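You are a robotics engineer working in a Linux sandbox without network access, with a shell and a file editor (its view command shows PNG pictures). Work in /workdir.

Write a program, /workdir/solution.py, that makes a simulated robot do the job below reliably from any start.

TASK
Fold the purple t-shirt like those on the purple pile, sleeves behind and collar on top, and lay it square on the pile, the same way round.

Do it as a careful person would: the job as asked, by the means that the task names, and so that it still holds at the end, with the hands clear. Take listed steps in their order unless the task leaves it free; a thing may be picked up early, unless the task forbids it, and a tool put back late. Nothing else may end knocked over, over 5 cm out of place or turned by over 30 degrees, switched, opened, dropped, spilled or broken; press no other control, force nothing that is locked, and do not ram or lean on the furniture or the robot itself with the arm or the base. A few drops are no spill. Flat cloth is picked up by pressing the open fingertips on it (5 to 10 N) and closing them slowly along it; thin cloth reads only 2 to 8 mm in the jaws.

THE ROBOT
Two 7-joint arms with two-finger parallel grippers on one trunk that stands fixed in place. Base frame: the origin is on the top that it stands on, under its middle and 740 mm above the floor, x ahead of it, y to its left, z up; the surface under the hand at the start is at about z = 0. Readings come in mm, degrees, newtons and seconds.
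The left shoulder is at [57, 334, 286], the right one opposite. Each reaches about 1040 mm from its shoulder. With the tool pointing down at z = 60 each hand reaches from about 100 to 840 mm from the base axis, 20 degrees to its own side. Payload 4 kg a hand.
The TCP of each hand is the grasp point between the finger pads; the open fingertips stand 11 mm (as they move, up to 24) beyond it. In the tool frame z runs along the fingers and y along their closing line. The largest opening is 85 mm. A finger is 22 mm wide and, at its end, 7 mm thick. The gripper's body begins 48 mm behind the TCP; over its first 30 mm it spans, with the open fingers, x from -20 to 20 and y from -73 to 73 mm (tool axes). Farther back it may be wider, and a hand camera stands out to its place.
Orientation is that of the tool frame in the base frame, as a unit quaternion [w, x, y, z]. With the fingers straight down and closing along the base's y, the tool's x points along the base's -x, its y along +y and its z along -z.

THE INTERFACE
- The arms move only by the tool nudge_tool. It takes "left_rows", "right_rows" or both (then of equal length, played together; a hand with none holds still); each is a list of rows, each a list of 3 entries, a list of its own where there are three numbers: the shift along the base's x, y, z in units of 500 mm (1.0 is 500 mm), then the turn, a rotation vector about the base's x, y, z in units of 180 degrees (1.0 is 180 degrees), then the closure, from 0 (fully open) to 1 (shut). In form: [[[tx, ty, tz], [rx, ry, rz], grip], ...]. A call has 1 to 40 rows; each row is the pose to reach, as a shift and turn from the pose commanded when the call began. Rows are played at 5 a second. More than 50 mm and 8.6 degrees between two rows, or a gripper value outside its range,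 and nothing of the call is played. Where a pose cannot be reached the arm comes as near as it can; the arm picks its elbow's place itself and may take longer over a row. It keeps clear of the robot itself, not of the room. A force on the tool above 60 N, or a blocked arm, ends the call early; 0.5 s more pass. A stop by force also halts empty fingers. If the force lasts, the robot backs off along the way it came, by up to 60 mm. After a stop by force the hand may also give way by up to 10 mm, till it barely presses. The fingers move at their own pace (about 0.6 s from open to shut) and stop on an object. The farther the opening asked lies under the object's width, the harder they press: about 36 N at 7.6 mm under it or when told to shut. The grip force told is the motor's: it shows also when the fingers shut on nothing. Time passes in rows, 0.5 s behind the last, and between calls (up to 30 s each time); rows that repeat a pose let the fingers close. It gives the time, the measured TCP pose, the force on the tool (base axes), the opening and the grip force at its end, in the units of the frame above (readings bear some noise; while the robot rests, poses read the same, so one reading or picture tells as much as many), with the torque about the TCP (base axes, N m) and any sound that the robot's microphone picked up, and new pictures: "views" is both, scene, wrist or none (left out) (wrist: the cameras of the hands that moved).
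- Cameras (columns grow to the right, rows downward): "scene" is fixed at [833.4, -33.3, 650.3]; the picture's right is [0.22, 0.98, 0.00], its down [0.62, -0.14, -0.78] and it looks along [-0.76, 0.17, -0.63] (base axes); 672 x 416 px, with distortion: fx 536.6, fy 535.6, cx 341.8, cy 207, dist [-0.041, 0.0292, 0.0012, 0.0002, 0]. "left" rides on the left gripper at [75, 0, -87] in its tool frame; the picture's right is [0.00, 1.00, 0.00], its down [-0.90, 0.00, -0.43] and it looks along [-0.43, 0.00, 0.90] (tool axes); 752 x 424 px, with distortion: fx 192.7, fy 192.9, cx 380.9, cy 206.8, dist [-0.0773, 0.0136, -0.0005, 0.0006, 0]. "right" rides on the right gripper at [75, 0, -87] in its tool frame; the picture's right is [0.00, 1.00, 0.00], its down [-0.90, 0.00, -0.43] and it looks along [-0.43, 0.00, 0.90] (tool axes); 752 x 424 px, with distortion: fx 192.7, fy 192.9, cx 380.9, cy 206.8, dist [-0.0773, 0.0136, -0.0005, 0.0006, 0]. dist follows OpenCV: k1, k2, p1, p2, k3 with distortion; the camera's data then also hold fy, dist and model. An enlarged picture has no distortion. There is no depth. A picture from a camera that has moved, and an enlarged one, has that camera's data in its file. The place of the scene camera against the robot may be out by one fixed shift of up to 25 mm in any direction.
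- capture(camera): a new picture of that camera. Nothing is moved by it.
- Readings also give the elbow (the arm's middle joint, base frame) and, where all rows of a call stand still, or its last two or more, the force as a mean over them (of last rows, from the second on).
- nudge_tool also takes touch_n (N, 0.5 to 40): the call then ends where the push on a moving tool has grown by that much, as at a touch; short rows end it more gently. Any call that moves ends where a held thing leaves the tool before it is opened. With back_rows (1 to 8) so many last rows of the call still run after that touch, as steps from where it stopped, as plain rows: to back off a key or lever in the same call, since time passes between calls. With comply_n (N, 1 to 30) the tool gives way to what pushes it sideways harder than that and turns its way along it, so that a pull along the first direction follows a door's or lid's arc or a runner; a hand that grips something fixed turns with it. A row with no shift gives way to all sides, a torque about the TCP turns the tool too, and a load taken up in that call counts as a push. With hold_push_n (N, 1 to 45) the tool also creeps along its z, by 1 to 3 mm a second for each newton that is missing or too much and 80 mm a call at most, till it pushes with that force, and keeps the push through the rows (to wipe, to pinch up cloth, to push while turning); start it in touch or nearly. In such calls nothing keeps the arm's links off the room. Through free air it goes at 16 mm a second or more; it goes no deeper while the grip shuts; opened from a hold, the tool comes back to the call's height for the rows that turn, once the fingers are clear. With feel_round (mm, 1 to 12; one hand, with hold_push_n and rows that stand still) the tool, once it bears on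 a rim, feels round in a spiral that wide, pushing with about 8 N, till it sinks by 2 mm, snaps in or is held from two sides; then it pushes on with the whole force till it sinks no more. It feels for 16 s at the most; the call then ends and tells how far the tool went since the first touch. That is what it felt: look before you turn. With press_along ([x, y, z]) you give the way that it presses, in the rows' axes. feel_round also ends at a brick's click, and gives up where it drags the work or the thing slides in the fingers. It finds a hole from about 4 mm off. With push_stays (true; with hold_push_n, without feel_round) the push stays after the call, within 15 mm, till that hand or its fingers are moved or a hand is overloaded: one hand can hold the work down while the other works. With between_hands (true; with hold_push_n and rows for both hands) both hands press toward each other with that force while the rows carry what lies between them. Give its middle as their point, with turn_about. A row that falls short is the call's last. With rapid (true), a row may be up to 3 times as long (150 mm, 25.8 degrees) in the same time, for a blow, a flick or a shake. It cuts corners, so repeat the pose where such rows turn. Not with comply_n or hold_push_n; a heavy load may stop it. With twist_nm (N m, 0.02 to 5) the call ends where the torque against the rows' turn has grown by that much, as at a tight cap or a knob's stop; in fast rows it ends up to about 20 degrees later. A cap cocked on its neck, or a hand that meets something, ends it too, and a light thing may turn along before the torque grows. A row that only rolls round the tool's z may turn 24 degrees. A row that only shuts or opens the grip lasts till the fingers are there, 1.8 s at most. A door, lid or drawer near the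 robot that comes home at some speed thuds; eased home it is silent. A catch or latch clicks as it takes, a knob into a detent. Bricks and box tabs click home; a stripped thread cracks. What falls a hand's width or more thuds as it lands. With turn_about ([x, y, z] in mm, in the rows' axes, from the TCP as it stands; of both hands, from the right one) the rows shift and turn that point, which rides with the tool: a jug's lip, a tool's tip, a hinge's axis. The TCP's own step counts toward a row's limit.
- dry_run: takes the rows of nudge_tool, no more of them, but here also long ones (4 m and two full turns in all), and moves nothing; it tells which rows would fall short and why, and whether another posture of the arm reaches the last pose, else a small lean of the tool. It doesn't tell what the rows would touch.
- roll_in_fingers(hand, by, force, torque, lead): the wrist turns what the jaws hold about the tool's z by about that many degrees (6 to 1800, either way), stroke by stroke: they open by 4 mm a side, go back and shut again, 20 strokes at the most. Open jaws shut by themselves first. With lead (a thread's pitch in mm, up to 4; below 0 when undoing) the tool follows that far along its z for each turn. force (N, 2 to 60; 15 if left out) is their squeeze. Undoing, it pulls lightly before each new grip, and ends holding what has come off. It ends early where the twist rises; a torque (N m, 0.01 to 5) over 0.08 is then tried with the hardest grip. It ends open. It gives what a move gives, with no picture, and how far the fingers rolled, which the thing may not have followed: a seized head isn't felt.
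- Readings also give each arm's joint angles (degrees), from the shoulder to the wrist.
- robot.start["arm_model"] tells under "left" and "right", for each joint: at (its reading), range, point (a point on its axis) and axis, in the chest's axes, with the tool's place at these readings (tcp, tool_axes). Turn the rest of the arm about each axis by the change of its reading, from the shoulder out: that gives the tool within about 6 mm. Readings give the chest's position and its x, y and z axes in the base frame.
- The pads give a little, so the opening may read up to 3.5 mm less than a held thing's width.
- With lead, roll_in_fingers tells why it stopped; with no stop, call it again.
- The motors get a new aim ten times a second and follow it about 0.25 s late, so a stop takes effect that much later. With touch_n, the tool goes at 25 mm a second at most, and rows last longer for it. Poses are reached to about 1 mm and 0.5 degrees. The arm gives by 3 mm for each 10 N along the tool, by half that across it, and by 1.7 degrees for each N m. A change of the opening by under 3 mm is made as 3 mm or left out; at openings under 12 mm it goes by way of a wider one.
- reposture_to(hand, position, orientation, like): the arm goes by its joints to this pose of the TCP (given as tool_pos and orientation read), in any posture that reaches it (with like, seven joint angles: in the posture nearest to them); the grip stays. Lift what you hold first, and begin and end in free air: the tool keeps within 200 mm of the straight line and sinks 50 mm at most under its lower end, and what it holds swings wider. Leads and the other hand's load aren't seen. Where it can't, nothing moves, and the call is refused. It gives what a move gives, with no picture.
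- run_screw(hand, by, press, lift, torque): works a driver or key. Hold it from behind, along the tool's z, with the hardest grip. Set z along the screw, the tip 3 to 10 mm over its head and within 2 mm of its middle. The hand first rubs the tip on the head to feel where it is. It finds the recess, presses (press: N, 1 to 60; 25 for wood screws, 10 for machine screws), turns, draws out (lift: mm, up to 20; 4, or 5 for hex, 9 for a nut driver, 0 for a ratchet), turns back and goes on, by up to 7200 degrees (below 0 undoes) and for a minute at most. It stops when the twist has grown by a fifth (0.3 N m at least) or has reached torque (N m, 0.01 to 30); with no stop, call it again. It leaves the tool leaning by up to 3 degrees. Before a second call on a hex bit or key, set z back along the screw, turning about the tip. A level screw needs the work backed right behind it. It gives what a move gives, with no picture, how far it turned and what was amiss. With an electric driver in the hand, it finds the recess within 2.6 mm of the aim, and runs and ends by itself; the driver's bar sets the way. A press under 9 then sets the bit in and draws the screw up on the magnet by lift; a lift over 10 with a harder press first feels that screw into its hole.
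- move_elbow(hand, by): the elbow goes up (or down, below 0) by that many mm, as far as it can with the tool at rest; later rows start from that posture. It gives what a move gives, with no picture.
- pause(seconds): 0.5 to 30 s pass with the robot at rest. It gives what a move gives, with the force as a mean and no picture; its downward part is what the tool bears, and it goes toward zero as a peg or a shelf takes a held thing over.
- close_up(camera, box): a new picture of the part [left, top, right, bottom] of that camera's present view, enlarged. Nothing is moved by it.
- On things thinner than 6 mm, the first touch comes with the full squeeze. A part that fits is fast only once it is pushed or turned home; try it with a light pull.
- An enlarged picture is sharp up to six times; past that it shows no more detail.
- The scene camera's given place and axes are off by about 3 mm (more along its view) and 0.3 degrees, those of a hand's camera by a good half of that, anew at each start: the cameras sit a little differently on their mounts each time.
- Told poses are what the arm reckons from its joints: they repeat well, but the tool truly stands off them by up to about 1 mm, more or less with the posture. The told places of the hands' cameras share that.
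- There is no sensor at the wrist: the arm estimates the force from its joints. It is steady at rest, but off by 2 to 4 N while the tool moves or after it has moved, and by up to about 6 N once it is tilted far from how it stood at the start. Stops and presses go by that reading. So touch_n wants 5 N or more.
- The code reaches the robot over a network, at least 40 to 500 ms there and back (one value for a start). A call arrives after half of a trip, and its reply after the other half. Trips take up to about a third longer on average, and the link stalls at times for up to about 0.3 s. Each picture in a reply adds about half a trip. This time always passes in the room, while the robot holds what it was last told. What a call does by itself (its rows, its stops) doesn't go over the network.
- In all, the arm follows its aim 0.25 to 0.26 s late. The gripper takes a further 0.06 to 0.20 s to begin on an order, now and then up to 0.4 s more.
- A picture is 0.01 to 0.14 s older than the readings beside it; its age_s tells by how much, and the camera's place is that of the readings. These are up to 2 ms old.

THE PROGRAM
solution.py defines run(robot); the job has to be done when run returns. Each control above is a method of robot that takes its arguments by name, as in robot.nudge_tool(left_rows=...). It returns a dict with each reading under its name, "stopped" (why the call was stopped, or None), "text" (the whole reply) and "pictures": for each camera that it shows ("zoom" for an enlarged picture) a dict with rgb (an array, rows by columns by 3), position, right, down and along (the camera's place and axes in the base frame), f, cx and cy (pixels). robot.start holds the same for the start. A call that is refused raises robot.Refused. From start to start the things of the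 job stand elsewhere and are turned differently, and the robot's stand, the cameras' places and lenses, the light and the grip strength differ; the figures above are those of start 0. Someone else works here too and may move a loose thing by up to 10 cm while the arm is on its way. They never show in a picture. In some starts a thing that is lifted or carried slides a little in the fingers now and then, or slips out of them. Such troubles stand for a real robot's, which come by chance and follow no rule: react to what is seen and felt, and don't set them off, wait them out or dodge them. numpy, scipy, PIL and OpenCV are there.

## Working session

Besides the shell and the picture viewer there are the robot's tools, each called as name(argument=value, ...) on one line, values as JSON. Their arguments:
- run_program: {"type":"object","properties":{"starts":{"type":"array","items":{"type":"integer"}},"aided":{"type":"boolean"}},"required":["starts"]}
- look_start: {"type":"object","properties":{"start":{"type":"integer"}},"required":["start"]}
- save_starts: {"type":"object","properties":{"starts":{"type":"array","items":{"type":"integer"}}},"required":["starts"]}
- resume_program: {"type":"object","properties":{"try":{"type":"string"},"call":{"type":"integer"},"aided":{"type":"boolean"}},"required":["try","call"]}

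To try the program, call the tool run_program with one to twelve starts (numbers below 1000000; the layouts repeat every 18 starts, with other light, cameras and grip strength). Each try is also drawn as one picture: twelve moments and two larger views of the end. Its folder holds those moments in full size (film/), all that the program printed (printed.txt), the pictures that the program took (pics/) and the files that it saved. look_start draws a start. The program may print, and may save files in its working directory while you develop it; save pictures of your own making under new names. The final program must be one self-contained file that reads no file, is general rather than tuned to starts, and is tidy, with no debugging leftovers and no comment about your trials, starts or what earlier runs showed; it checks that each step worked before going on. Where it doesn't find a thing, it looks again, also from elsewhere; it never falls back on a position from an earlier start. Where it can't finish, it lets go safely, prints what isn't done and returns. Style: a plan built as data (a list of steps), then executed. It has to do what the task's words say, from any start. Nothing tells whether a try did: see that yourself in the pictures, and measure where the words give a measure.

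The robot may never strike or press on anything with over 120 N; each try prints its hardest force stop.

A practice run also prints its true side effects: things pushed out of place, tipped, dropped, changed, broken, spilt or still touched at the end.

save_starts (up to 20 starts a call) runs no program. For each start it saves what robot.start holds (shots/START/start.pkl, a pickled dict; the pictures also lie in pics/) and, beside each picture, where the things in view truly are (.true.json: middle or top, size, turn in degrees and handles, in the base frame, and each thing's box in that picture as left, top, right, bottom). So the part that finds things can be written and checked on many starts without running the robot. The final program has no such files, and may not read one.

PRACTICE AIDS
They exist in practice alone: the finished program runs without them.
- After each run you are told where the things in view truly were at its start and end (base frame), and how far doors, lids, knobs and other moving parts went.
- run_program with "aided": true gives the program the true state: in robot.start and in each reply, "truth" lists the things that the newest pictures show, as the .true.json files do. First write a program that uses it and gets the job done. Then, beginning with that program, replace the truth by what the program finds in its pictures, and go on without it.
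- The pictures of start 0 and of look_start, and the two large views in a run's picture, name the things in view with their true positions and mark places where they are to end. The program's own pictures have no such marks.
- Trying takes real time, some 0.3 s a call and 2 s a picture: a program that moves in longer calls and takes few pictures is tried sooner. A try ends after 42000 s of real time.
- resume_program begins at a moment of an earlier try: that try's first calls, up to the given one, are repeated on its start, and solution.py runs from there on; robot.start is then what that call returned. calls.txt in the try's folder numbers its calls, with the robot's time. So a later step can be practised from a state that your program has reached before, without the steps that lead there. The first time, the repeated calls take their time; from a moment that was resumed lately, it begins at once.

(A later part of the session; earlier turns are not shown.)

```bash
cd /workdir && cat -n dev/main.py
```

```text
     1	"""Fold the t-shirt like those on the pile and lay it square on the pile.
     2	
     3	The shirt lies on its front with the collar toward the robot. Both sides are
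     4	folded onto its back and the hem is brought up to the collar. The packet is then
     5	turned round under one hand, lifted by its fold and laid on the pile, which turns
     6	it over. All places come from the hand cameras. Lengths are mm, angles degrees.
     7	"""
     8	from dataclasses import dataclass, replace
     9	from typing import Callable, Optional
    10	
    11	import cv2
    12	import numpy as np
    13	from scipy.spatial.transform import Rotation
    14	
    15	HANDS = ("left", "right")
    16	SIDE = {"left": 1, "right": -1}
    17	UP = np.array([0.0, 0.0, 1.0])
    18	
    19	# The robot.
    20	SHOULDER = {hand: np.array([60.0, 330.0 * SIDE[hand], 286.0]) for hand in HANDS}
    21	FINGERTIP = 24.0  # beyond the TCP
    22	WRIST = 333.5  # behind the fingertips
    23	UPPER_ARM, FOREARM = 421.0, 314.0
    24	REACH = (258.0, 718.0)  # from the shoulder to the wrist
    25	WRIST_BEND = 106.0
    26	OPEN = 85.0
    27	HOLDING = 0.8  # shut jaws read more than this when there is cloth in them
    28	
    29	# Half of the shirt's pattern, as (along from the collar, out from the middle).
    30	NECK = [(16, 0), (14, 25), (8, 42), (0, 54), (9, 63)]
    31	SLEEVE = [(43, 142), (113, 262), (203, 207), (190, 168)]
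    32	SHIRT_LENGTH = 455.0
    33	
    34	# Where both arms work well.
    35	COLLAR_X = 305.0  # of the collar during the half fold
    36	PACKET_SPOT = np.array([462.0, 10.0, 0.0])  # of the packet's middle before it is lifted
    37	
    38	
    39	class Amiss(Exception):
    40	    """A step did not go as it should."""
    41	
    42	
    43	def direction(heading):
    44	    return np.array([np.cos(np.radians(heading)), np.sin(np.radians(heading)), 0.0])
    45	
    46	
    47	def wrapped(angle):
    48	    return (angle + 180.0) % 360.0 - 180.0
    49	
    50	
    51	# ----------------------------------------------------------------- shapes
    52	
    53	
    54	@dataclass(frozen=True)
    55	class Outline:
    56	    """A shirt seen from above, flat or folded.
    57	
    58	    Its coordinates are a, from the collar along the heading, and b, to the left of
    59	    that. left and right tell how far from the collar's middle the side folds lie.
    60	    """
    61	
    62	    x: float = 0.0
    63	    y: float = 0.0
    64	    heading: float = 0.0
    65	    length: float = SHIRT_LENGTH
    66	    left: Optional[float] = None
    67	    right: Optional[float] = None
    68	    height: float = 2.0
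    69	
    70	    @property
    71	    def along(self):
    72	        return direction(self.heading)
    73	
    74	    @property
    75	    def across(self):
    76	        return direction(self.heading + 90)
    77	
    78	    @property
    79	    def width(self):
    80	        return self.left + self.right
    81	
    82	    @property
    83	    def centre_line(self):
    84	        return 0.0 if None in (self.left, self.right) else (self.left - self.right) / 2
    85	
    86	    @property
    87	    def middle(self):
    88	        return self.at(self.length / 2, self.centre_line)
    89	
    90	    def at(self, a, b=0.0, z=0.0):
    91	        return (np.array([self.x, self.y, z]) + np.multiply.outer(a, self.along)
    92	                + np.multiply.outer(b, self.across))
    93	
    94	    def placed(self, middle, heading):
    95	        turned = replace(self, heading=heading)
    96	        shift = middle - turned.middle
    97	        return replace(turned, x=self.x + shift[0], y=self.y + shift[1])
    98	
    99	    def corners(self):
   100	        def half(fold):
   101	            if fold is None:
   102	                return NECK + SLEEVE + [(self.length, SLEEVE[-1][1])]
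   103	            shoulder = np.interp(fold, (NECK[-1][1], SLEEVE[0][1]), (NECK[-1][0], SLEEVE[0][0]))
   104	            return NECK + [(shoulder, fold), (self.length, fold)]
   105	
   106	        return np.array(half(self.left) + [(a, -b) for a, b in half(self.right)[:0:-1]], float)
   107	
   108	    def rim(self):
   109	        """Points all round the outline and their outward normals, both as (a, b)."""
   110	        points, normals = [], []
   111	        corners = self.corners()
   112	        for start, end in zip(corners, np.roll(corners, -1, axis=0)):
   113	            span = np.linalg.norm(end - start)
   114	            count = max(1, round(span / 10))
   115	            points += [start + (end - start) * (k + 0.5) / count for k in range(count)]
   116	            normals += [np.array([start[1] - end[1], end[0] - start[0]]) / span] * count
   117	        return np.array(points), np.array(normals)
   118	
   119	
   120	# ----------------------------------------------------------------- seeing
   121	
   122	
   123	def tool_rotation(reply, hand):
   124	    return Rotation.from_quat(np.roll(reply[hand + "_orientation"], -1))
   125	
   126	
   127	def robot_balls(reply):
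   128	    """The robot's body as balls (x, y, z, radius), to know what it hides."""
   129	    rods = [(np.zeros(3), 700 * UP, 45), (np.array([45.0, 0, 75]), np.array([50.0, 0, 75]), 35)]
   130	    for hand in HANDS:
   131	        tcp, rotation = np.array(reply[hand + "_tool_pos"]), tool_rotation(reply, hand)
   132	        elbow, half = np.array(reply[hand + "_elbow"]), reply[hand + "_opening"] / 2
   133	
   134	        def tool(*point):
   135	            return tcp + rotation.apply(point)
   136	
   137	        wrist = tool(0, 0, FINGERTIP - WRIST)
   138	        rods += [(SHOULDER[hand] * (1, 1, 0), SHOULDER[hand], 55), (SHOULDER[hand], elbow, 60),
   139	                 (elbow, wrist, 58), (wrist, tool(0, 0, -130), 50),
   140	                 (tool(0, 0, -100), tool(0, 0, -62), 42), (tool(75, 0, -97), tool(75, 0, -96), 36)]
   141	        for s in (1, -1):
   142	            rods += [(tool(0, s * (half + 4), 15), tool(0, s * (half + 6), -15), 15),
   143	                     (tool(0, s * (half + 10), -22), tool(0, s * 55, -55), 23)]
   144	    return np.array([[*point, radius] for start, end, radius in rods
   145	                     for point in np.linspace(start, end, 2 + int(2 * np.linalg.norm(end - start) / radius))])
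   146	
   147	
   148	class View:
   149	    """One picture of a hand's camera, which tells purple cloth from the rest."""
   150	
   151	    def __init__(self, picture, balls):
   152	        self.picture = picture
   153	        self.eye = np.array(picture["position"], float)
   154	        rgb = cv2.GaussianBlur(picture["rgb"].astype(np.float32), (0, 0), 0.9)
   155	        self.light = rgb.sum(-1)
   156	        self.purple = (rgb[..., 2] - rgb[..., 1]) / (self.light + 30)
   157	        offsets = balls[:, :3] - self.eye
   158	        limits = (offsets ** 2).sum(1) - balls[:, 3] ** 2
   159	        self.balls, self.limits = offsets[limits > 0], np.sqrt(limits[limits > 0])
   160	
   161	    def sample(self, layer, points):
   162	        """The layer's values at a grid of points; nan where they are not well in view."""
   163	        picture = self.picture
   164	        rays = points - self.eye
   165	        rays /= np.linalg.norm(rays, axis=-1, keepdims=True)
   166	        depth = np.maximum(rays @ picture["along"], 1e-3)
   167	        x, y = rays @ picture["right"] / depth, rays @ picture["down"] / depth
   168	        k1, k2, p1, p2, k3 = picture["dist"]
   169	        r2 = x * x + y * y
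   170	        radial = 1 + r2 * (k1 + r2 * (k2 + r2 * k3))
   171	        column = picture["cx"] + picture["f"] * (x * radial + 2 * p1 * x * y + p2 * (r2 + 2 * x * x))
   172	        row = picture["cy"] + picture["fy"] * (y * radial + p1 * (r2 + 2 * y * y) + 2 * p2 * x * y)
   173	        values = cv2.remap(layer, column.astype(np.float32), row.astype(np.float32), cv2.INTER_LINEAR,
   174	                           borderMode=cv2.BORDER_CONSTANT, borderValue=float("nan"))
   175	        hidden = (rays @ self.balls.T > self.limits).any(-1)
   176	        return np.where(hidden | (depth < 0.4) | (rays[..., 2] > -0.55), np.nan, values)
   177	
   178	    def cloth(self, points):
   179	        """From 1 on cloth to -1 beside it; nan where that can't be told."""
   180	        layer = np.where(self.light > 100, np.clip((self.purple - 0.012) / 0.02, -1, 1), np.nan)
   181	        return self.sample(layer.astype(np.float32), points)
   182	
   183	
   184	def mean_of_known(values):
   185	    """The mean along the first axis, leaving out nan."""
   186	    count = np.isfinite(values).sum(0)
   187	    return np.where(count > 0, np.nansum(values, 0) / np.maximum(count, 1), np.nan)
   188	
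   189	
   190	def edge_offsets(views, outline, points, normals, reach):
   191	    """How far the cloth's edge lies beyond each (a, b) point along its normal; nan if unseen."""
   192	    steps = np.arange(-reach, reach + 1.0)
   193	    lines = points[:, None] + normals[:, None] * steps[:, None]
   194	    seen = np.array([view.cloth(outline.at(lines[..., 0], lines[..., 1], outline.height)) for view in views])
   195	    last = np.nancumsum(seen, axis=-1).argmax(-1)
   196	    around = np.clip(last[..., None] + np.arange(-3, 5), 0, len(steps) - 1)
   197	    clear = np.isfinite(np.take_along_axis(seen, around, -1)).all(-1)
   198	    return mean_of_known(np.where(clear, steps[last] + 0.5, np.nan))
   199	
   200	
   201	def search(views, outline, radius, turn, without=None):
   202	    """The outline at its best place within radius and turn of where it is, or None."""
   203	    cell = 6.0
   204	    half = int((np.linalg.norm(outline.corners() - (outline.length / 2, 0), axis=1).max() + 36) / cell)
   205	    steps = cell * np.arange(-half - int(radius / cell), half + int(radius / cell) + 1)
   206	    corner = outline.middle[:2] + steps[0]
   207	    grid = outline.middle + np.stack(np.broadcast_arrays(steps, steps[:, None], outline.height), -1)
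   208	    seen = np.nan_to_num(mean_of_known([view.cloth(grid) for view in views])).astype(np.float32)
   209	
   210	    def drawn(shape, origin, size):
   211	        polygon = (shape.at(*shape.corners().T)[:, :2] - origin) / cell
   212	        return cv2.fillPoly(np.zeros((size, size), np.float32), [polygon.round().astype(np.int32)], 1)
   213	
   214	    if without is not None:
   215	        seen *= 1 - drawn(without, corner, len(steps))
   216	    best, found = 0.4, None
   217	    for heading in outline.heading + np.arange(-turn, turn + 1, 5):
   218	        inside = drawn(outline.placed(np.zeros(3), heading), -half * cell, 2 * half + 1)
   219	        ring = cv2.dilate(inside, cv2.getStructuringElement(cv2.MORPH_ELLIPSE, (9, 9))) - inside
   220	        scores = cv2.matchTemplate(seen, (inside / inside.sum() - ring / ring.sum()) / 2, cv2.TM_CCORR)
   221	        _, score, _, place = cv2.minMaxLoc(scores)
   222	        if score > best:
   223	            best, found = score, outline.placed(np.append(corner + cell * (np.array(place) + half), 0), heading)
   224	    return found
   225	
   226	
   227	def fit(views, outline, free=(), upto=np.inf):
   228	    """Fit the outline's place, and the measures named in free, to the edges with a < upto."""
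   229	    for reach in (30, 22, 14, 14):
   230	        points, normals = outline.rim()
   231	        offsets = edge_offsets(views, outline, points, normals, reach)
   232	        (a, b), (out_a, out_b) = points.T, normals.T
   233	        effects = {"length": out_a > 0.999, "left": out_b > 0.999, "right": out_b < -0.999}
   234	        slopes = np.column_stack([out_a, out_b, (out_b * a - out_a * b) / 200] + [effects[name] for name in free])
   235	        used = (np.abs(offsets) < reach - 1) & (a < upto)
   236	        slopes, offsets, change = slopes[used], offsets[used], np.zeros(3 + len(free))
   237	        for scale in (30, 10, 5, 3, 3):
   238	            weighted = slopes.T / (1 + ((offsets - slopes @ change) / scale) ** 2)
   239	            change = np.linalg.solve(weighted @ slopes + 0.3 * np.eye(len(change)), weighted @ offsets)
   240	        x, y, _ = outline.at(change[0], change[1])
   241	        outline = replace(outline, x=x, y=y, heading=outline.heading + np.degrees(change[2] / 200),
   242	                          **{name: getattr(outline, name) + d for name, d in zip(free, change[3:])})
   243	    return outline
   244	
   245	
   246	def agreement(views, outline):
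   247	    """The share of the outline that is in view, and the share of that which fits the cloth."""
   248	    offsets = edge_offsets(views, outline, *outline.rim(), 25)
   249	    seen = np.isfinite(offsets)
   250	    return seen.mean(), (np.abs(offsets[seen]) < 10).sum() / max(seen.sum(), 1)
   251	
   252	
   253	def top_height(views, outline):
   254	    """The height at which two views of the outline's top look most alike."""
   255	    a, b = np.meshgrid(np.arange(-75.0, 76, 2) + outline.length / 2, np.arange(-60.0, 61, 2))
   256	
   257	    def likeness(z):
   258	        first, second = (view.sample(view.light, outline.at(a, b, z)) for view in views)
   259	        both = np.isfinite(first + second)
   260	        return np.corrcoef(first[both], second[both])[0, 1] if both.mean() > 0.5 else -1.0
   261	
   262	    score, height = max((likeness(z), z) for z in np.arange(5.0, 200))
   263	    return height if score > 0.6 else None
   264	
   265	
   266	# ----------------------------------------------------------------- moving
   267	
   268	
   269	def aim(hand, tip, yaw, opening, point=(0, 0, 0), tilt_cost=4.0):
   270	    """A hand's pose as (fingertips x, y, z, yaw, tilt, lean, opening).
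   271	
   272	    Tilt swings the fingers along their closing line and lean across it. point is the
   273	    level direction that they should swing to, as long as the angle. The pose departs
   274	    from that as far as the arm's reach needs. The yaw is counted through whole turns.
   275	    """
   276	    ahead, closing = direction(yaw), direction(yaw + 90)
   277	    more_tilt, more_lean = np.meshgrid(np.arange(-75.0, 76), np.arange(-45.0, 46))
   278	    tilt, lean = np.dot(point, closing) + more_tilt, np.dot(point, ahead) + more_lean
   279	    t, l = np.radians(tilt)[..., None], np.radians(lean)[..., None]
   280	    fingers = np.sin(l) * ahead + np.cos(l) * (np.sin(t) * closing - np.cos(t) * UP)
   281	    arm = tip - WRIST * fingers - SHOULDER[hand]
   282	    span = np.linalg.norm(arm, axis=-1)
   283	    forearm = np.clip((FOREARM ** 2 + span ** 2 - UPPER_ARM ** 2) / (2 * FOREARM * span), -1, 1)
   284	    bend = np.degrees(np.arccos((arm * fingers).sum(-1) / span) - np.arccos(forearm))
   285	    cost = (tilt_cost * more_tilt ** 2 + more_lean ** 2 + 10 * np.maximum(np.abs(lean) - 38, 0) ** 2
   286	            + 1e4 * (np.abs(span - np.clip(span, *REACH)) + np.maximum(bend - WRIST_BEND, 0)))
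   287	    best = np.unravel_index(cost.argmin(), cost.shape)
< truncated lines 289-450 >
...e)
   450	                seen, fitting = agreement(self.views, found)
   451	                if seen > 0.5 and fitting > 0.55:
   452	                    return found
   453	        raise Amiss("the cloth is not to be seen in the shape expected")
   454	
   455	    def looks_with_both(self, middle):
   456	        def look(shift):
   457	            x = np.clip(middle[0] + shift + 20, 300, 480)
   458	            return lambda: self.arms.look({hand: np.array([x, SIDE[hand] * 140.0, 0]) for hand in HANDS}, 400, 180)
   459	
   460	        return [look(shift) for shift in (0, 90, -90)]
   461	
   462	    def looks_with_left(self, middle, height, yaw):
   463	        def look(shift, rise):
   464	            return lambda: self.arms.look({"left": middle + shift}, height + rise, yaw)
   465	
   466	        return [look((0, 0, 0), 0), look((-70, 0, 0), 80), look((70, 0, 0), 80)]
   467	
   468	    def look_at_shirt(self, *free):
   469	        self.shirt = self.locate(self.shirt, self.looks_with_both(self.shirt.middle), 130, 20, free)
   470	
   471	    def look_at_packet(self, yaw, *free):
   472	        self.shirt = self.locate(self.shirt, self.looks_with_left(self.shirt.middle, 310, yaw), 130, 30, free)
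   473	
   474	    def look_at_pile(self, yaw, *free):
   475	        looks = self.looks_with_left(self.pile.middle, 340, yaw)
   476	        self.pile = self.locate(self.pile, looks, 130, 30, free, without=self.shirt)
   477	
   478	    def find_shirt(self):
   479	        ahead = np.array([330.0, 0, 0])
   480	        self.shirt = self.locate(Outline().placed(ahead, 0), self.looks_with_both(ahead), 260, 60, ["length"])
   481	
   482	    def find_pile(self):
   483	        guess = Outline(length=SHIRT_LENGTH / 2, left=90, right=90, height=40).placed(self.shirt.middle, 0)
   484	        for look in [lambda: self.views] + self.looks_with_left(self.shirt.middle + (0, 400, 0), 340, 120):
   485	            self.pile = search(look(), guess, 680, 85, without=self.shirt)
   486	            if self.pile is not None:
   487	                return
   488	        raise Amiss("no pile is to be seen")
   489	
   490	    def measure_pile(self):
   491	        aside = self.arms.look({"left": self.pile.middle - (0, 150, 0)}, 300, 120)
   492	        above = self.arms.look({"left": self.pile.middle}, 300, 120)
   493	        height = top_height(aside + above, self.pile)
   494	        if height is None:
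   495	            raise Amiss("the pile's height can't be told")
   496	        pile = search(above, replace(self.pile, height=height), 130, 85, without=self.shirt)
   497	        if pile is None:
   498	            raise Amiss("the pile is gone")
   499	        self.pile = fit(above, pile, ("length", "left", "right"))
   500	        if agreement(above, self.pile)[1] < 0.7:
   501	            raise Amiss("the pile's outline is unclear")
   502	
   503	    # Taking hold.
   504	
   505	    def pinch(self, pinches, push, thickness):
   506	        """Press the open fingertips on the cloth's edge and close them along it."""
   507	        arms, shirt = self.arms, self.shirt
   508	
   509	        def outward(pinch):
   510	            return pinch.outward[0] * shirt.along + pinch.outward[1] * shirt.across
   511	
   512	        def over(hand, pinch, z):
   513	            place = shirt.at(*(pinch.edge + (pinch.outside - pinch.inside) / 2 * pinch.outward), z)
   514	            pose = aim(hand, place, wrapped(shirt.heading + 90) % 180 - 90 + pinch.roll, pinch.inside + pinch.outside,
   515	                       pinch.lean * shirt.across - pinch.tilt * outward(pinch), tilt_cost=200)
   516	            return changed(pose, 11 * abs(np.sin(np.radians(pose[5]))) * UP)
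   517	
   518	        arms.travel({hand: over(hand, pinch, thickness + 42) for hand, pinch in pinches.items()})
   519	        views = dict(zip(pinches, arms.views(pinches)))
   520	        now = fit(list(views.values()), shirt)
   521	        if agreement(list(views.values()), now)[1] < 0.5 or any(
   522	                np.linalg.norm(now.at(*pinch.edge) - shirt.at(*pinch.edge)) > 12 for pinch in pinches.values()):
   523	            raise Amiss("the shirt has moved")
   524	        pinches = {hand: self.on_edge([views[hand]], pinch, 14) for hand, pinch in pinches.items()}
   525	        arms.move({hand: [over(hand, pinch, thickness)] for hand, pinch in pinches.items()})
   526	        ways = {}
   527	        for hand, pinch in pinches.items():
   528	            pose = arms.pose[hand]
   529	            ways[hand] = [changed(pose, -outward(pinch) * (pose[6] / 2 - 2) * shut, pose[6] * (1 - shut))
   530	                          for shut in (0, 0, 0, 0.25, 0.5, 0.75, 1, 1)]
   531	        arms.move(ways, hold_push_n=push)
   532	        for hand in pinches:
   533	            if arms.opening(hand) < HOLDING:
   534	                raise Amiss(f"the {hand} hand caught no cloth")
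   535	        return pinches
   536	
   537	    def on_edge(self, views, pinch, reach):
   538	        """The pinch, moved onto the edge as the views show it."""
   539	        points = pinch.edge + np.outer((-7, 0, 7), pinch.outward[::-1])
   540	        offsets = edge_offsets(views, self.shirt, points, np.tile(pinch.outward, (3, 1)), reach)
   541	        offsets = offsets[np.abs(offsets) < reach - 1]
   542	        return replace(pinch, edge=pinch.edge + offsets.mean() * pinch.outward) if offsets.size else pinch
   543	
   544	    # Folding.
   545	
   546	    def fold_side(self, name):
   547	        """The hand of that side takes the sleeve, the other the hem's corner."""
   548	        arms, shirt, side = self.arms, self.shirt, SIDE[name]
   549	        other, half_width = HANDS[name == "left"], self.pile.width / 2 + 7
   550	        outward, inward = np.array([0.0, side]), -side * shirt.across
   551	        pinches = self.pinch({name: Pinch(np.array([155.0, side * 236]), outward, 22, 12, side * 180, 4),
   552	                              other: Pinch(np.array([shirt.length - 22, side * 167]), outward, 27, 7, -side * 180, 4)}, 8, 3)
   553	        line = side * (half_width + 3)
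   554	        low = {name: 12 if shirt.left is None and shirt.right is None else 18, other: 12}
   555	        arcs = {}
   556	        for hand, pinch in pinches.items():
   557	            (a, b), pose = pinch.held, arms.pose[hand]
   558	            arcs[hand] = [changed(pose, shirt.at(a, line + (b - line) * np.cos(t), 4 + 0.75 * abs(b - line) * np.sin(t)
   559	                                                 + (low[hand] - 4) * t / np.pi) - pose[:3])
   560	                          for t in np.linspace(0, np.pi, 15)[1:]]
   561	        arms.carry({hand: arc[:8] for hand, arc in arcs.items()})
   562	        arms.carry({hand: arc[8:] for hand, arc in arcs.items()})
   563	        # The trailing finger strokes the pinched edge flat.
   564	        arms.move({hand: [changed(arc[-1], inward * on + UP * up, opening) for on, up, opening in
   565	                          ((4, 0, 16), (12, 0, 28), (16, 0, 28), (32, 0, 28), (50, 2, 28), (56, 25, 28), (56, 68, 28))]
   566	                   for hand, arc in arcs.items()})
   567	        self.shirt = replace(shirt, height=4, **{name: half_width})
   568	
   569	    def check_side(self, name):
   570	        self.look_at_shirt(*[side for side in HANDS if getattr(self.shirt, side) is not None])
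   571	
   572	    def fold_in_half(self):
   573	        """Take the hem, draw the shirt clear of the trunk and lay the hem at the collar."""
   574	        arms, shirt = self.arms, self.shirt
   575	        pinches = self.pinch({hand: Pinch(np.array([shirt.length, shirt.centre_line + SIDE[hand] * 70]),
   576	                                          np.array([1.0, 0]), 28, 6, SIDE[hand] * 270, 6) for hand in HANDS}, 8, 4)
   577	
   578	        def ways(shirt, points, opening=0.0):
   579	            return {hand: [aim(hand, shirt.at(a, shirt.centre_line + SIDE[hand] * 70, z),
   580	                               shirt.heading + pinch.roll, opening, swing * shirt.along)
   581	                           for a, z, swing in points] for hand, pinch in pinches.items()}
   582	
   583	        start = np.mean([pinch.held[0] for pinch in pinches.values()])
   584	        end = max(2 * self.pile.length - shirt.length + 55, 34)
   585	        radius = (start - 16 - end) / 2
   586	        arc = [(end + radius * (1 + np.cos(t)), 12 + 0.8 * radius * np.sin(t) + 12 * t / np.pi, -4 + 26 * t / np.pi)
   587	               for t in np.linspace(0.3, np.pi, 17)]
   588	        draw = max((COLLAR_X - shirt.x) / shirt.along[0], 70)
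   589	        arms.carry(ways(shirt, [(start + 4, 15, -6), (start + 15, 26, -6), (start + draw - 30, 30, 0),
   590	                                (start + draw - 24, 30, 0)]))
   591	        shirt = shirt.placed(shirt.middle + draw * shirt.along, shirt.heading)
   592	        arms.carry(ways(shirt, arc[:9]))
   593	        shirt = fit(arms.views(), shirt, upto=130)
   594	        arms.carry(ways(shirt, arc[9:]))
   595	        arms.move(ways(shirt, [(end, 27, 22)], 16))
   596	        arms.move(ways(shirt, [(end - 4, 29, 22), (end - 20, 29, 16), (end - 38, 29, 10), (end - 40, 72, 10)], 28))
   597	        self.shirt = replace(shirt, length=self.pile.length, height=10)
   598	        arms.travel({"left": aim("left", np.array([420.0, 190, 240]), 180, OPEN),
   599	                     "right": aim("right", np.array([430.0, -340, 220]), -90, OPEN)})
   600	
   601	    def check_packet(self):
   602	        self.look_at_packet(180, "length", "left", "right")
   603	
   604	    def turn_round(self):
   605	        """Press the open left hand on the packet and turn it till the fold faces the robot."""
   606	        arms, packet = self.arms, self.shirt
   607	        turn = (180 - packet.heading + 5) % 360
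   608	        arms.travel({"left": aim("left", packet.middle + 6 * UP, packet.heading + 30, OPEN)})
   609	        arms.move({"left": [arms.pose["left"]] * 5}, hold_push_n=8)
   610	        for _ in range(2):
   611	            pose = arms.pose["left"]
   612	            arms.move({"left": [pose + np.array([*(PACKET_SPOT - packet.middle) / 2, turn / 2, 0, 0, 0])]},
   613	                      hold_push_n=8)
   614	        arms.move({"left": [changed(arms.pose["left"], 80 * UP)]})
   615	        self.shirt = packet.placed(PACKET_SPOT, 180)
   616	
   617	    def check_turn(self):
   618	        self.look_at_packet(180)
   619	
   620	    def lay_on_pile(self):
   621	        """Lift the packet by its fold, and draw it onto the pile from the collar's end."""
   622	        arms, packet = self.arms, self.shirt
   623	        pinches = self.pinch({hand: Pinch(np.array([packet.length, packet.centre_line - SIDE[hand] * 76]),
   624	                                          np.array([1.0, 0]), 37, 5, roll, 10, -lean)
   625	                              for hand, roll, lean in (("left", 270, 0), ("right", -90, 14))}, 9, 8)
   626	        hanging = packet.length - 32
   627	
   628	        def ways(points, opening=0.0):
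   629	            """Poses from the place between the hands, their heading and the fingers' swing along it."""
   630	            return {hand: [aim(hand, place + SIDE[hand] * 76 * direction(heading + 90), heading + pinch.roll, opening,
   631	                               swing * direction(heading) - pinch.lean * direction(heading + 90))
   632	                           for place, heading, swing in points] for hand, pinch in pinches.items()}
   633	
   634	        def on_pile(points):
   635	            return [(pile.at(a, pile.centre_line, pile.height + z), pile.heading, swing) for a, z, swing in points]
   636	
   637	        heading, held = wrapped(packet.heading + 180), np.mean([pinch.held[0] for pinch in pinches.values()])
   638	        lift = [(packet.at(held - hanging / 2 * (1 - np.cos(t)), packet.centre_line, 10 + (hanging + 60) * np.sin(t)),
   639	                 heading, 10 * np.cos(t)) for t in np.linspace(0, np.pi / 2, 12)[1:]]
   640	        arms.carry(ways(lift))
   641	        pile = self.pile
   642	        start, goal = lift[-1][0], pile.at(-20, pile.centre_line, pile.height + hanging + 33)
   643	        swing = []
   644	        for t in np.linspace(0, 1, 19)[1:]:
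   645	            s = t * t * (3 - 2 * t)
   646	            place = start + (goal - start) * (s, s, min(1, 3 * t)) + (60 * np.sin(np.pi * s), 0, 0)
   647	            swing.append((place, heading + (pile.heading - heading) * s, 0))
   648	        arms.carry(ways(swing))
   649	        end = packet.length - 15
   650	        lay = [(-20, hanging + 13, 0), (-20, hanging - 7, 0), (5, hanging - 10, -4), (30, hanging - 14, -9),
   651	               (58, hanging - 26, -14)]
   652	        lay += [(58 + (end - 58) * (t + 0.15 * np.sin(np.pi * t)), 24 + (hanging - 50) * (1 - t), -14 - 21 * t)
   653	                for t in np.linspace(0, 1, 9)[1:]]
   654	        arms.carry(ways(on_pile(lay)))
   655	        arms.move(ways(on_pile([(end, 26, -35)]), 20))
   656	        arms.move(ways(on_pile([(end + 4, 28, -35), (end + 20, 30, -35), (end + 40, 38, -35), (end + 45, 80, -35)]), 36))
   657	        self.shirt = replace(packet, left=packet.right, right=packet.left, length=packet.length + 10,
   658	                             height=pile.height + 18).placed(pile.middle, pile.heading)
   659	        arms.travel({"right": aim("right", np.array([450.0, -180, 250]), -90, OPEN)})
   660	
   661	    def check_laid(self):
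   662	        looks = self.looks_with_left(self.pile.middle, 360, 270)
   663	        self.shirt = self.locate(self.shirt, looks, 60, 20, ("length", "left", "right"))
   664	
   665	
   666	@dataclass(frozen=True)
   667	class Step:
   668	    name: str
   669	    action: Callable
   670	    check: Optional[Callable] = None
   671	    arguments: tuple = ()
   672	
   673	
   674	PLAN = [
   675	    Step("find the shirt", Job.find_shirt),
   676	    Step("find the pile", Job.find_pile),
   677	    Step("measure the pile", Job.measure_pile),
   678	    Step("fold the left side in", Job.fold_side, Job.check_side, ("left",)),
   679	    Step("fold the right side in", Job.fold_side, Job.check_side, ("right",)),
   680	    Step("fold the hem to the collar", Job.fold_in_half, Job.check_packet),
   681	    Step("turn the packet round", Job.turn_round, Job.check_turn),
   682	    Step("lay it on the pile", Job.lay_on_pile, Job.check_laid),
   683	]
   684	
   685	
   686	def run(robot):
   687	    job = Job(robot)
   688	    for number, step in enumerate(PLAN):
   689	        try:
   690	            step.action(job, *step.arguments)
   691	            if step.check:
   692	                step.check(job, *step.arguments)
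   693	        except (Amiss, robot.Refused) as trouble:
   694	            job.arms.let_go()
   695	            print(f"{trouble}. Not done:", "; ".join(step.name for step in PLAN[number:]))
   696	            return
```

```bash
cd /workdir && ls; ls tmp exp dev runs | head -120; cat dev/air.py; cat tmp/chk2.py
```

```text
dev
exp
pics
runs
shots
solution.py
start0
tmp
dev:
air.py
main.py

exp:
e1.py
e2.py
e3.py
e4.py
lib.py

runs:
002_start12
003_start12
003_start8
004_start12
005_start12
007_start10
007_start11
007_start14
007_start8
008_start1
008_start11
008_start13
008_start14
008_start17
008_start3
008_start4
008_start5
008_start6
008_start7
008_start8
008_start9

tmp:
chk.py
chk2.py
clear.py
col.py
fake.py
fin.py
kin.py
lay.py
m.png
m1.png
mont.py
o.png
o1
o2
ov.py
scenes0.png
scenes1.png
util.py


# ---- dev: real seeing of the flat shirt and pile, then all motions in the air
import pickle, time
def run(robot):
    G=globals(); t0=time.time(); dump=[]
    views0=Arms.views
    def views(s,hands=HANDS,hiding=()):
        v=views0(s,hands,hiding); dump.append(([x.picture for x in v],{k:x for k,x in s.reply.items() if k!='pictures'})); pickle.dump(dump,open('views.pkl','wb')); return v
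    Arms.views=views
    play0=Arms.play
    def play(s,ways,options):
        ways={h:np.array(w) for h,w in ways.items()}
        for w in ways.values():
            w[:,2]=np.maximum(w[:,2],40)
            if stage[0]==7: w[:,2]=np.where(w[:,1]>200,np.maximum(w[:,2],100),w[:,2])
        c=s.reply['clock']
        try: play0(s,ways,{})
        except Amiss as e: print('   AMISS',e)
        n=len(next(iter(ways.values())))
        err={h:round(float(np.linalg.norm(s.measured(h)[:3]-w[-1][:3])),1) for h,w in ways.items()}
        ang={h:round(float(np.degrees((tool_rotation(s.reply,h)*tool_pose(w[-1])[1].inv()).magnitude())),1) for h,w in ways.items()}
        late=s.reply['clock']-c-0.2*n
        if max(err.values())>3 or max(ang.values())>2 or late>3 or max(abs(s.reply[h+'_joint angles'][k]) for h in ways for k in (0,2,4,6))>165:
            print('   ',stage[0],'rows',n,'late',round(late,1),err,ang,{h:w[-1].round().tolist() for h,w in ways.items()},{h:s.reply[h+'_joint angles'] for h in ways})
        if any(w[-1][6]==0 for w in ways.values()): shut.append([s.opening(h) for h in ways])
    rep0=robot.reposture_to
    def reposture(s,hand,pose,r0=Arms.reposture):
        c=s.reply['clock']; q0=s.reply[hand+'_joint angles']; r0(s,hand,pose); q=s.reply[hand+'_joint angles']; d=np.abs(np.array(q)-elbow_up(hand,pose)).max()
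        if d>25 or s.reply['stopped'] or s.reply['clock']-c>6 or stage[0]==0: print('   repost',stage[0],hand,round(s.reply['clock']-c,1),q0,'->',q,np.round(elbow_up(hand,pose)),s.reply['stopped'])
    Arms.reposture=reposture
    Arms.play=play; stage=[0]; shut=[]
    G['HOLDING']=-5
    job=Job(robot)
    for k,step in enumerate(PLAN):
        stage[0]=k
        if k==4: 
            G['fit']=lambda v,o,*a,**k:o; G['agreement']=lambda *a:(1,1); Job.on_edge=lambda s,v,p,r:p; G['search']=lambda v,o,*a,**k:o
            Arms.views=lambda s,hands=HANDS,hiding=():[None]*len(hands)
        try:
            step.action(job,*step.arguments)
            if step.check and k>3: step.check(job,*step.arguments)
            elif k==3: job.arms.travel({h:aim(h,np.array([330.,SIDE[h]*140,400]),SIDE[h]*180,OPEN) for h in HANDS})
        except (Amiss,robot.Refused) as e:
            print('FAILED',step.name,e); break
        if k==0: print('shirt',np.round([job.shirt.x,job.shirt.y,job.shirt.heading,job.shirt.length],1).tolist(),agreement(job.views,job.shirt))
        if k==2: print('pile',job.pile.middle.round(1),np.round([job.pile.heading,job.pile.length,job.pile.left,job.pile.right,job.pile.height],1))
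    print('shut',np.max(shut) if shut else None,np.min(shut) if shut else None,'clock',job.arms.reply['clock'],'real',round(time.time()-t0),time.strftime('%H:%M:%S',time.gmtime(t0)))
"""Offline: row limits, reach and clearance of dev/main.py on all layouts, with faked seeing."""
import sys; sys.path.insert(0,'/workdir/tmp'); sys.path.insert(0,'/workdir/dev')
from clear import *
import util, lay
import main as M
class Refused(Exception): pass
class Fake:
    Refused=Refused
    def __init__(s,start):
        s.start=load(start); s.cmd={h:(np.array(s.start[h+'_tool_pos']),quat2rot(s.start[h+'_orientation'])) for h in HANDS}; s.t=0; s.op={h:85 for h in HANDS}; s.worst=(1e9,); s.n=0; s.lean=0
    def reply(s):
        r=dict(s.start); r['clock']=s.t
        for h in HANDS: r[h+'_tool_pos']=s.cmd[h][0].round(1).tolist(); r[h+'_orientation']=rot2quat(s.cmd[h][1]); r[h+'_opening']=max(s.op[h],7)
        return r
    def nudge_tool(s,**k):
        base=dict(s.cmd); n=len(k.get('left_rows') or k.get('right_rows')); assert n<=40; s.n+=1
        for i in range(n):
            for h in HANDS:
                if h+'_rows' not in k: continue
                t,r,g=k[h+'_rows'][i]; assert 0<=g<=1
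                p=base[h][0]+500*np.array(t); R=Rot.from_rotvec(np.array(r)*np.pi)*base[h][1]
                d=np.linalg.norm(p-s.cmd[h][0]); a=np.degrees((s.cmd[h][1].inv()*R).magnitude())
                if d>50 or a>8.6: print('!!! ROW LIMIT',h,i,d,a)
                s.cmd[h]=(p,R); s.op[h]=85*(1-g)
            if i%2==0 or i==n-1:
                c=clearance(s.cmd['left'],s.cmd['right']); s.worst=min(s.worst,(c[0],s.n,i,s.cmd['left'][0].round().tolist(),s.cmd['right'][0].round().tolist()))
        s.t+=n*.2+.7
        return s.reply()
    def reposture_to(s,hand,position,orientation,like):
        s.cmd[hand]=(np.array(position),quat2rot(orientation)); s.t+=2; s.n+=1
        if abs(like[6])>160: print('q7',like)
        return s.reply()
    def capture(s,**k): return s.reply()
def measured(s,h,m0=M.Arms.measured):
    p=m0(s,h); y=s.goal.get(h,0) if hasattr(s,'goal') else 0; p[3]=y+M.wrapped(p[3]-y); return p
def repost(s,h,pose,r0=M.Arms.reposture):
    s.goal=dict(getattr(s,'goal',{}),**{h:pose[3]}); r0(s,h,pose)
def play(s,ways,o,p0=M.Arms.play):
    s.goal=dict(getattr(s,'goal',{}),**{h:w[-1][3] for h,w in ways.items()}); p0(s,ways,o)
M.Arms.measured=measured; M.Arms.reposture=repost; M.Arms.play=play
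M.fit=lambda v,o,*a,**k:o; M.search=lambda v,o,*a,**k:o; M.agreement=lambda *a:(1,1); M.top_height=lambda *a:54.
M.Job.on_edge=lambda s,v,p,r:p; M.Arms.views=lambda s,hands=HANDS,hiding=():[None]*len(hands)
for i in map(int,sys.argv[1:]):
    f=Fake(i); job=M.Job(f); S,yaw=shirt_frame(list(truth(i).values())); c,py=lay.pile(i); out=[]
    job.find_shirt(); job.shirt=M.Outline(*S(455,0)[:2],yaw); job.pile=M.Outline(length=220,left=90,right=90,height=54).placed(np.array([c[0],c[1],0]),py)
    for st in M.PLAN[2:]:
        f.worst=(1e9,)
        st.action(job,*st.arguments)
        if st.check: st.check(job,*st.arguments)
        out.append(f.worst[0] if f.worst[0]>5 else f.worst)
    print(i,f.n,round(f.t),out,flush=True)
```

```bash
cd /workdir && sed -n 286,452p dev/main.py
```

```text
            + 1e4 * (np.abs(span - np.clip(span, *REACH)) + np.maximum(bend - WRIST_BEND, 0)))
    best = np.unravel_index(cost.argmin(), cost.shape)
    return np.array([*tip, yaw, tilt[best], lean[best], opening])


def inward_bearing(hand, place):
    """How far the place lies toward the other arm, seen from the hand's shoulder."""
    x, y, _ = place - SHOULDER[hand]
    return -SIDE[hand] * np.degrees(np.arctan2(y, x))


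def elbow_up(hand, pose):
    """Joint angles for an upright hand, with the elbow on top and the wrist wound for its yaw."""
    arm = pose[:3] + WRIST * UP - SHOULDER[hand]
    span, bearing = np.linalg.norm(arm), inward_bearing(hand, pose[:3])
    shoulder, elbow = np.degrees(np.arccos(np.clip(
        [(UPPER_ARM ** 2 + span ** 2 - FOREARM ** 2) / (2 * UPPER_ARM * span),
         (span ** 2 - UPPER_ARM ** 2 - FOREARM ** 2) / (2 * UPPER_ARM * FOREARM)], -1, 1)))
    raised = np.degrees(np.arccos(arm[2] / span)) - shoulder
    return [bearing, raised, 0.0, elbow, 0.0, 180 - raised - elbow, 180 - bearing - SIDE[hand] * pose[3]]


def tool_pose(pose):
    rotation = Rotation.from_euler("ZXY", (pose[3], pose[4], 180 - pose[5]), degrees=True)
    return pose[:3] - rotation.apply((0, 0, FINGERTIP)), rotation


def changed(pose, shift=(0, 0, 0), opening=None):
    return np.array([*(pose[:3] + shift), *pose[3:6], pose[6] if opening is None else opening])


def risen(pose, height):
    return changed(pose, UP * max(height - pose[2], 0))


@dataclass(frozen=True)
class Pinch:
    """A hold on the cloth's edge: one finger stands inside of it, the other outside."""

    edge: np.ndarray  # (a, b)
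    outward: np.ndarray  # (a, b)
    inside: float
    outside: float
    roll: float  # the hand's yaw against the shirt's heading
    tilt: float  # inward, so that the outer finger reaches the table
    lean: float = 0.0  # toward +b

    @property
    def held(self):
        return self.edge - self.inside * self.outward


class Arms:
    """Plays poses on the robot and keeps track of what was commanded."""

    def __init__(self, robot):
        self.robot = robot
        self.reply = robot.start
        self.pose = {hand: self.measured(hand) for hand in HANDS}

    def opening(self, hand):
        return self.reply[hand + "_opening"]

    def measured(self, hand):
        rotation = tool_rotation(self.reply, hand)
        yaw, tilt, pitch = rotation.as_euler("ZXY", degrees=True)
        tip = self.reply[hand + "_tool_pos"] + rotation.apply((0, 0, FINGERTIP))
        wound = SIDE[hand] * (180 - inward_bearing(hand, tip) - self.reply[hand + "_joint angles"][6])
        opening = self.opening(hand) if self.opening(hand) > 14 else 0.0
        return np.array([*tip, wound + wrapped(yaw - wound), tilt, wrapped(180 - pitch), opening])

    def move(self, ways, **options):
        """Take each hand through its list of poses, in as few rows as are allowed."""
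        rows, last = [], np.array([self.pose[hand] for hand in ways])
        for goal in np.stack(list(ways.values()), axis=1):
            step = goal - last
            count = max(np.linalg.norm(step[:, :3], axis=1).max() / 45, np.abs(step[:, 3:6]).sum(1).max() / 8.3)
            rows += list(np.linspace(last, goal, int(count) + 2)[1:])
            last = goal
        for first in range(0, len(rows), 40):
            self.play(dict(zip(ways, np.stack(rows[first:first + 40], axis=1))), options)

    def play(self, ways, options):
        rows = {}
        for hand, way in ways.items():
            origin, rotation = tool_pose(self.pose[hand])
            rows[hand + "_rows"] = [
                [((tcp - origin) / 500).tolist(), ((turned * rotation.inv()).as_rotvec() / np.pi).tolist(),
                 float(np.clip(1 - pose[6] / OPEN, 0, 1))]
                for pose in way for tcp, turned in [tool_pose(pose)]]
        self.reply = self.robot.nudge_tool(**rows, **options)
        stopped, missed = self.reply["stopped"], 0.0
        for hand, way in ways.items():
            now = self.measured(hand)
            error = np.linalg.norm(now[:3] - way[-1][:3])
            self.pose[hand] = now if stopped else changed(now, opening=way[-1][6]) if options or error > 2.5 else way[-1]
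            missed = max(missed, 0.0 if options else error)
        if stopped:
            raise Amiss(f"a move was stopped ({stopped})")
        if missed > 25:
            raise Amiss("a hand fell short of its aim")

    def reposture(self, hand, pose):
        tcp, rotation = tool_pose(pose)
        try:
            self.reply = self.robot.reposture_to(hand=hand, position=tcp.tolist(), like=elbow_up(hand, pose),
                                                 orientation=np.roll(rotation.as_quat(), 1).tolist())
        except self.robot.Refused:
            self.move({hand: [pose]})
        self.pose[hand] = changed(self.measured(hand), opening=self.pose[hand][6])

    def travel(self, goals):
        """Go to the goals through free air. Each arm first takes a plain posture on its own side."""
        def aside(hand, pose):
            place = (np.clip(pose[0], 360, 500), SIDE[hand] * max(SIDE[hand] * pose[1], 190), np.clip(pose[2], 190, 280))
            return aim(hand, np.array(place), pose[3], goals[hand][6])

        self.move({hand: [risen(self.pose[hand], 70), aside(hand, self.pose[hand])] for hand in goals})
        for hand, goal in goals.items():
            self.reposture(hand, aside(hand, goal))
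        self.move({hand: [risen(goal, 95), goal] for hand, goal in goals.items()})

    def views(self, hands=HANDS, hiding=()):
        balls = np.vstack([robot_balls(self.reply), *hiding])
        return [View(self.robot.capture(camera=hand)["pictures"][hand], balls) for hand in hands]

    def look(self, spots, height, roll):
        """Views from above the spots, one for each hand named. At roll 180 the cameras stand ahead."""
        self.travel({hand: aim(hand, spot * (1, 1, 0) + 50 * direction(yaw) + height * UP, yaw, OPEN)
                     for hand, spot in spots.items() for yaw in [SIDE[hand] * roll]})
        return self.views(spots)

    def carry(self, ways):
        """Move with cloth in the jaws, and see that it stays there."""
        self.move(ways)
        for hand in ways:
            if self.opening(hand) < HOLDING:
                raise Amiss(f"the cloth slipped from the {hand} hand")

    def let_go(self):
        """Open the jaws where they are, and rise clear if they are low."""
        self.move({hand: [changed(pose, opening=max(pose[6], 36))] * 3 for hand, pose in self.pose.items()})
        self.move({hand: [risen(pose, 70)] for hand, pose in self.pose.items()})


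# ----------------------------------------------------------------- the job


class Job:
    def __init__(self, robot):
        self.arms = Arms(robot)
        self.shirt = None
        self.pile = None
        self.views = []

    # Finding things.

    def locate(self, outline, looks, radius, turn, free=(), without=None):
        """Find the outline in the views of one look after the other, till one shows it well."""
        for look in looks:
            self.views = look()
            found = search(self.views, outline, radius, turn, without)
            if found is not None:
                found = fit(self.views, found, free)
                seen, fitting = agreement(self.views, found)
                if seen > 0.5 and fitting > 0.55:
                    return found
```

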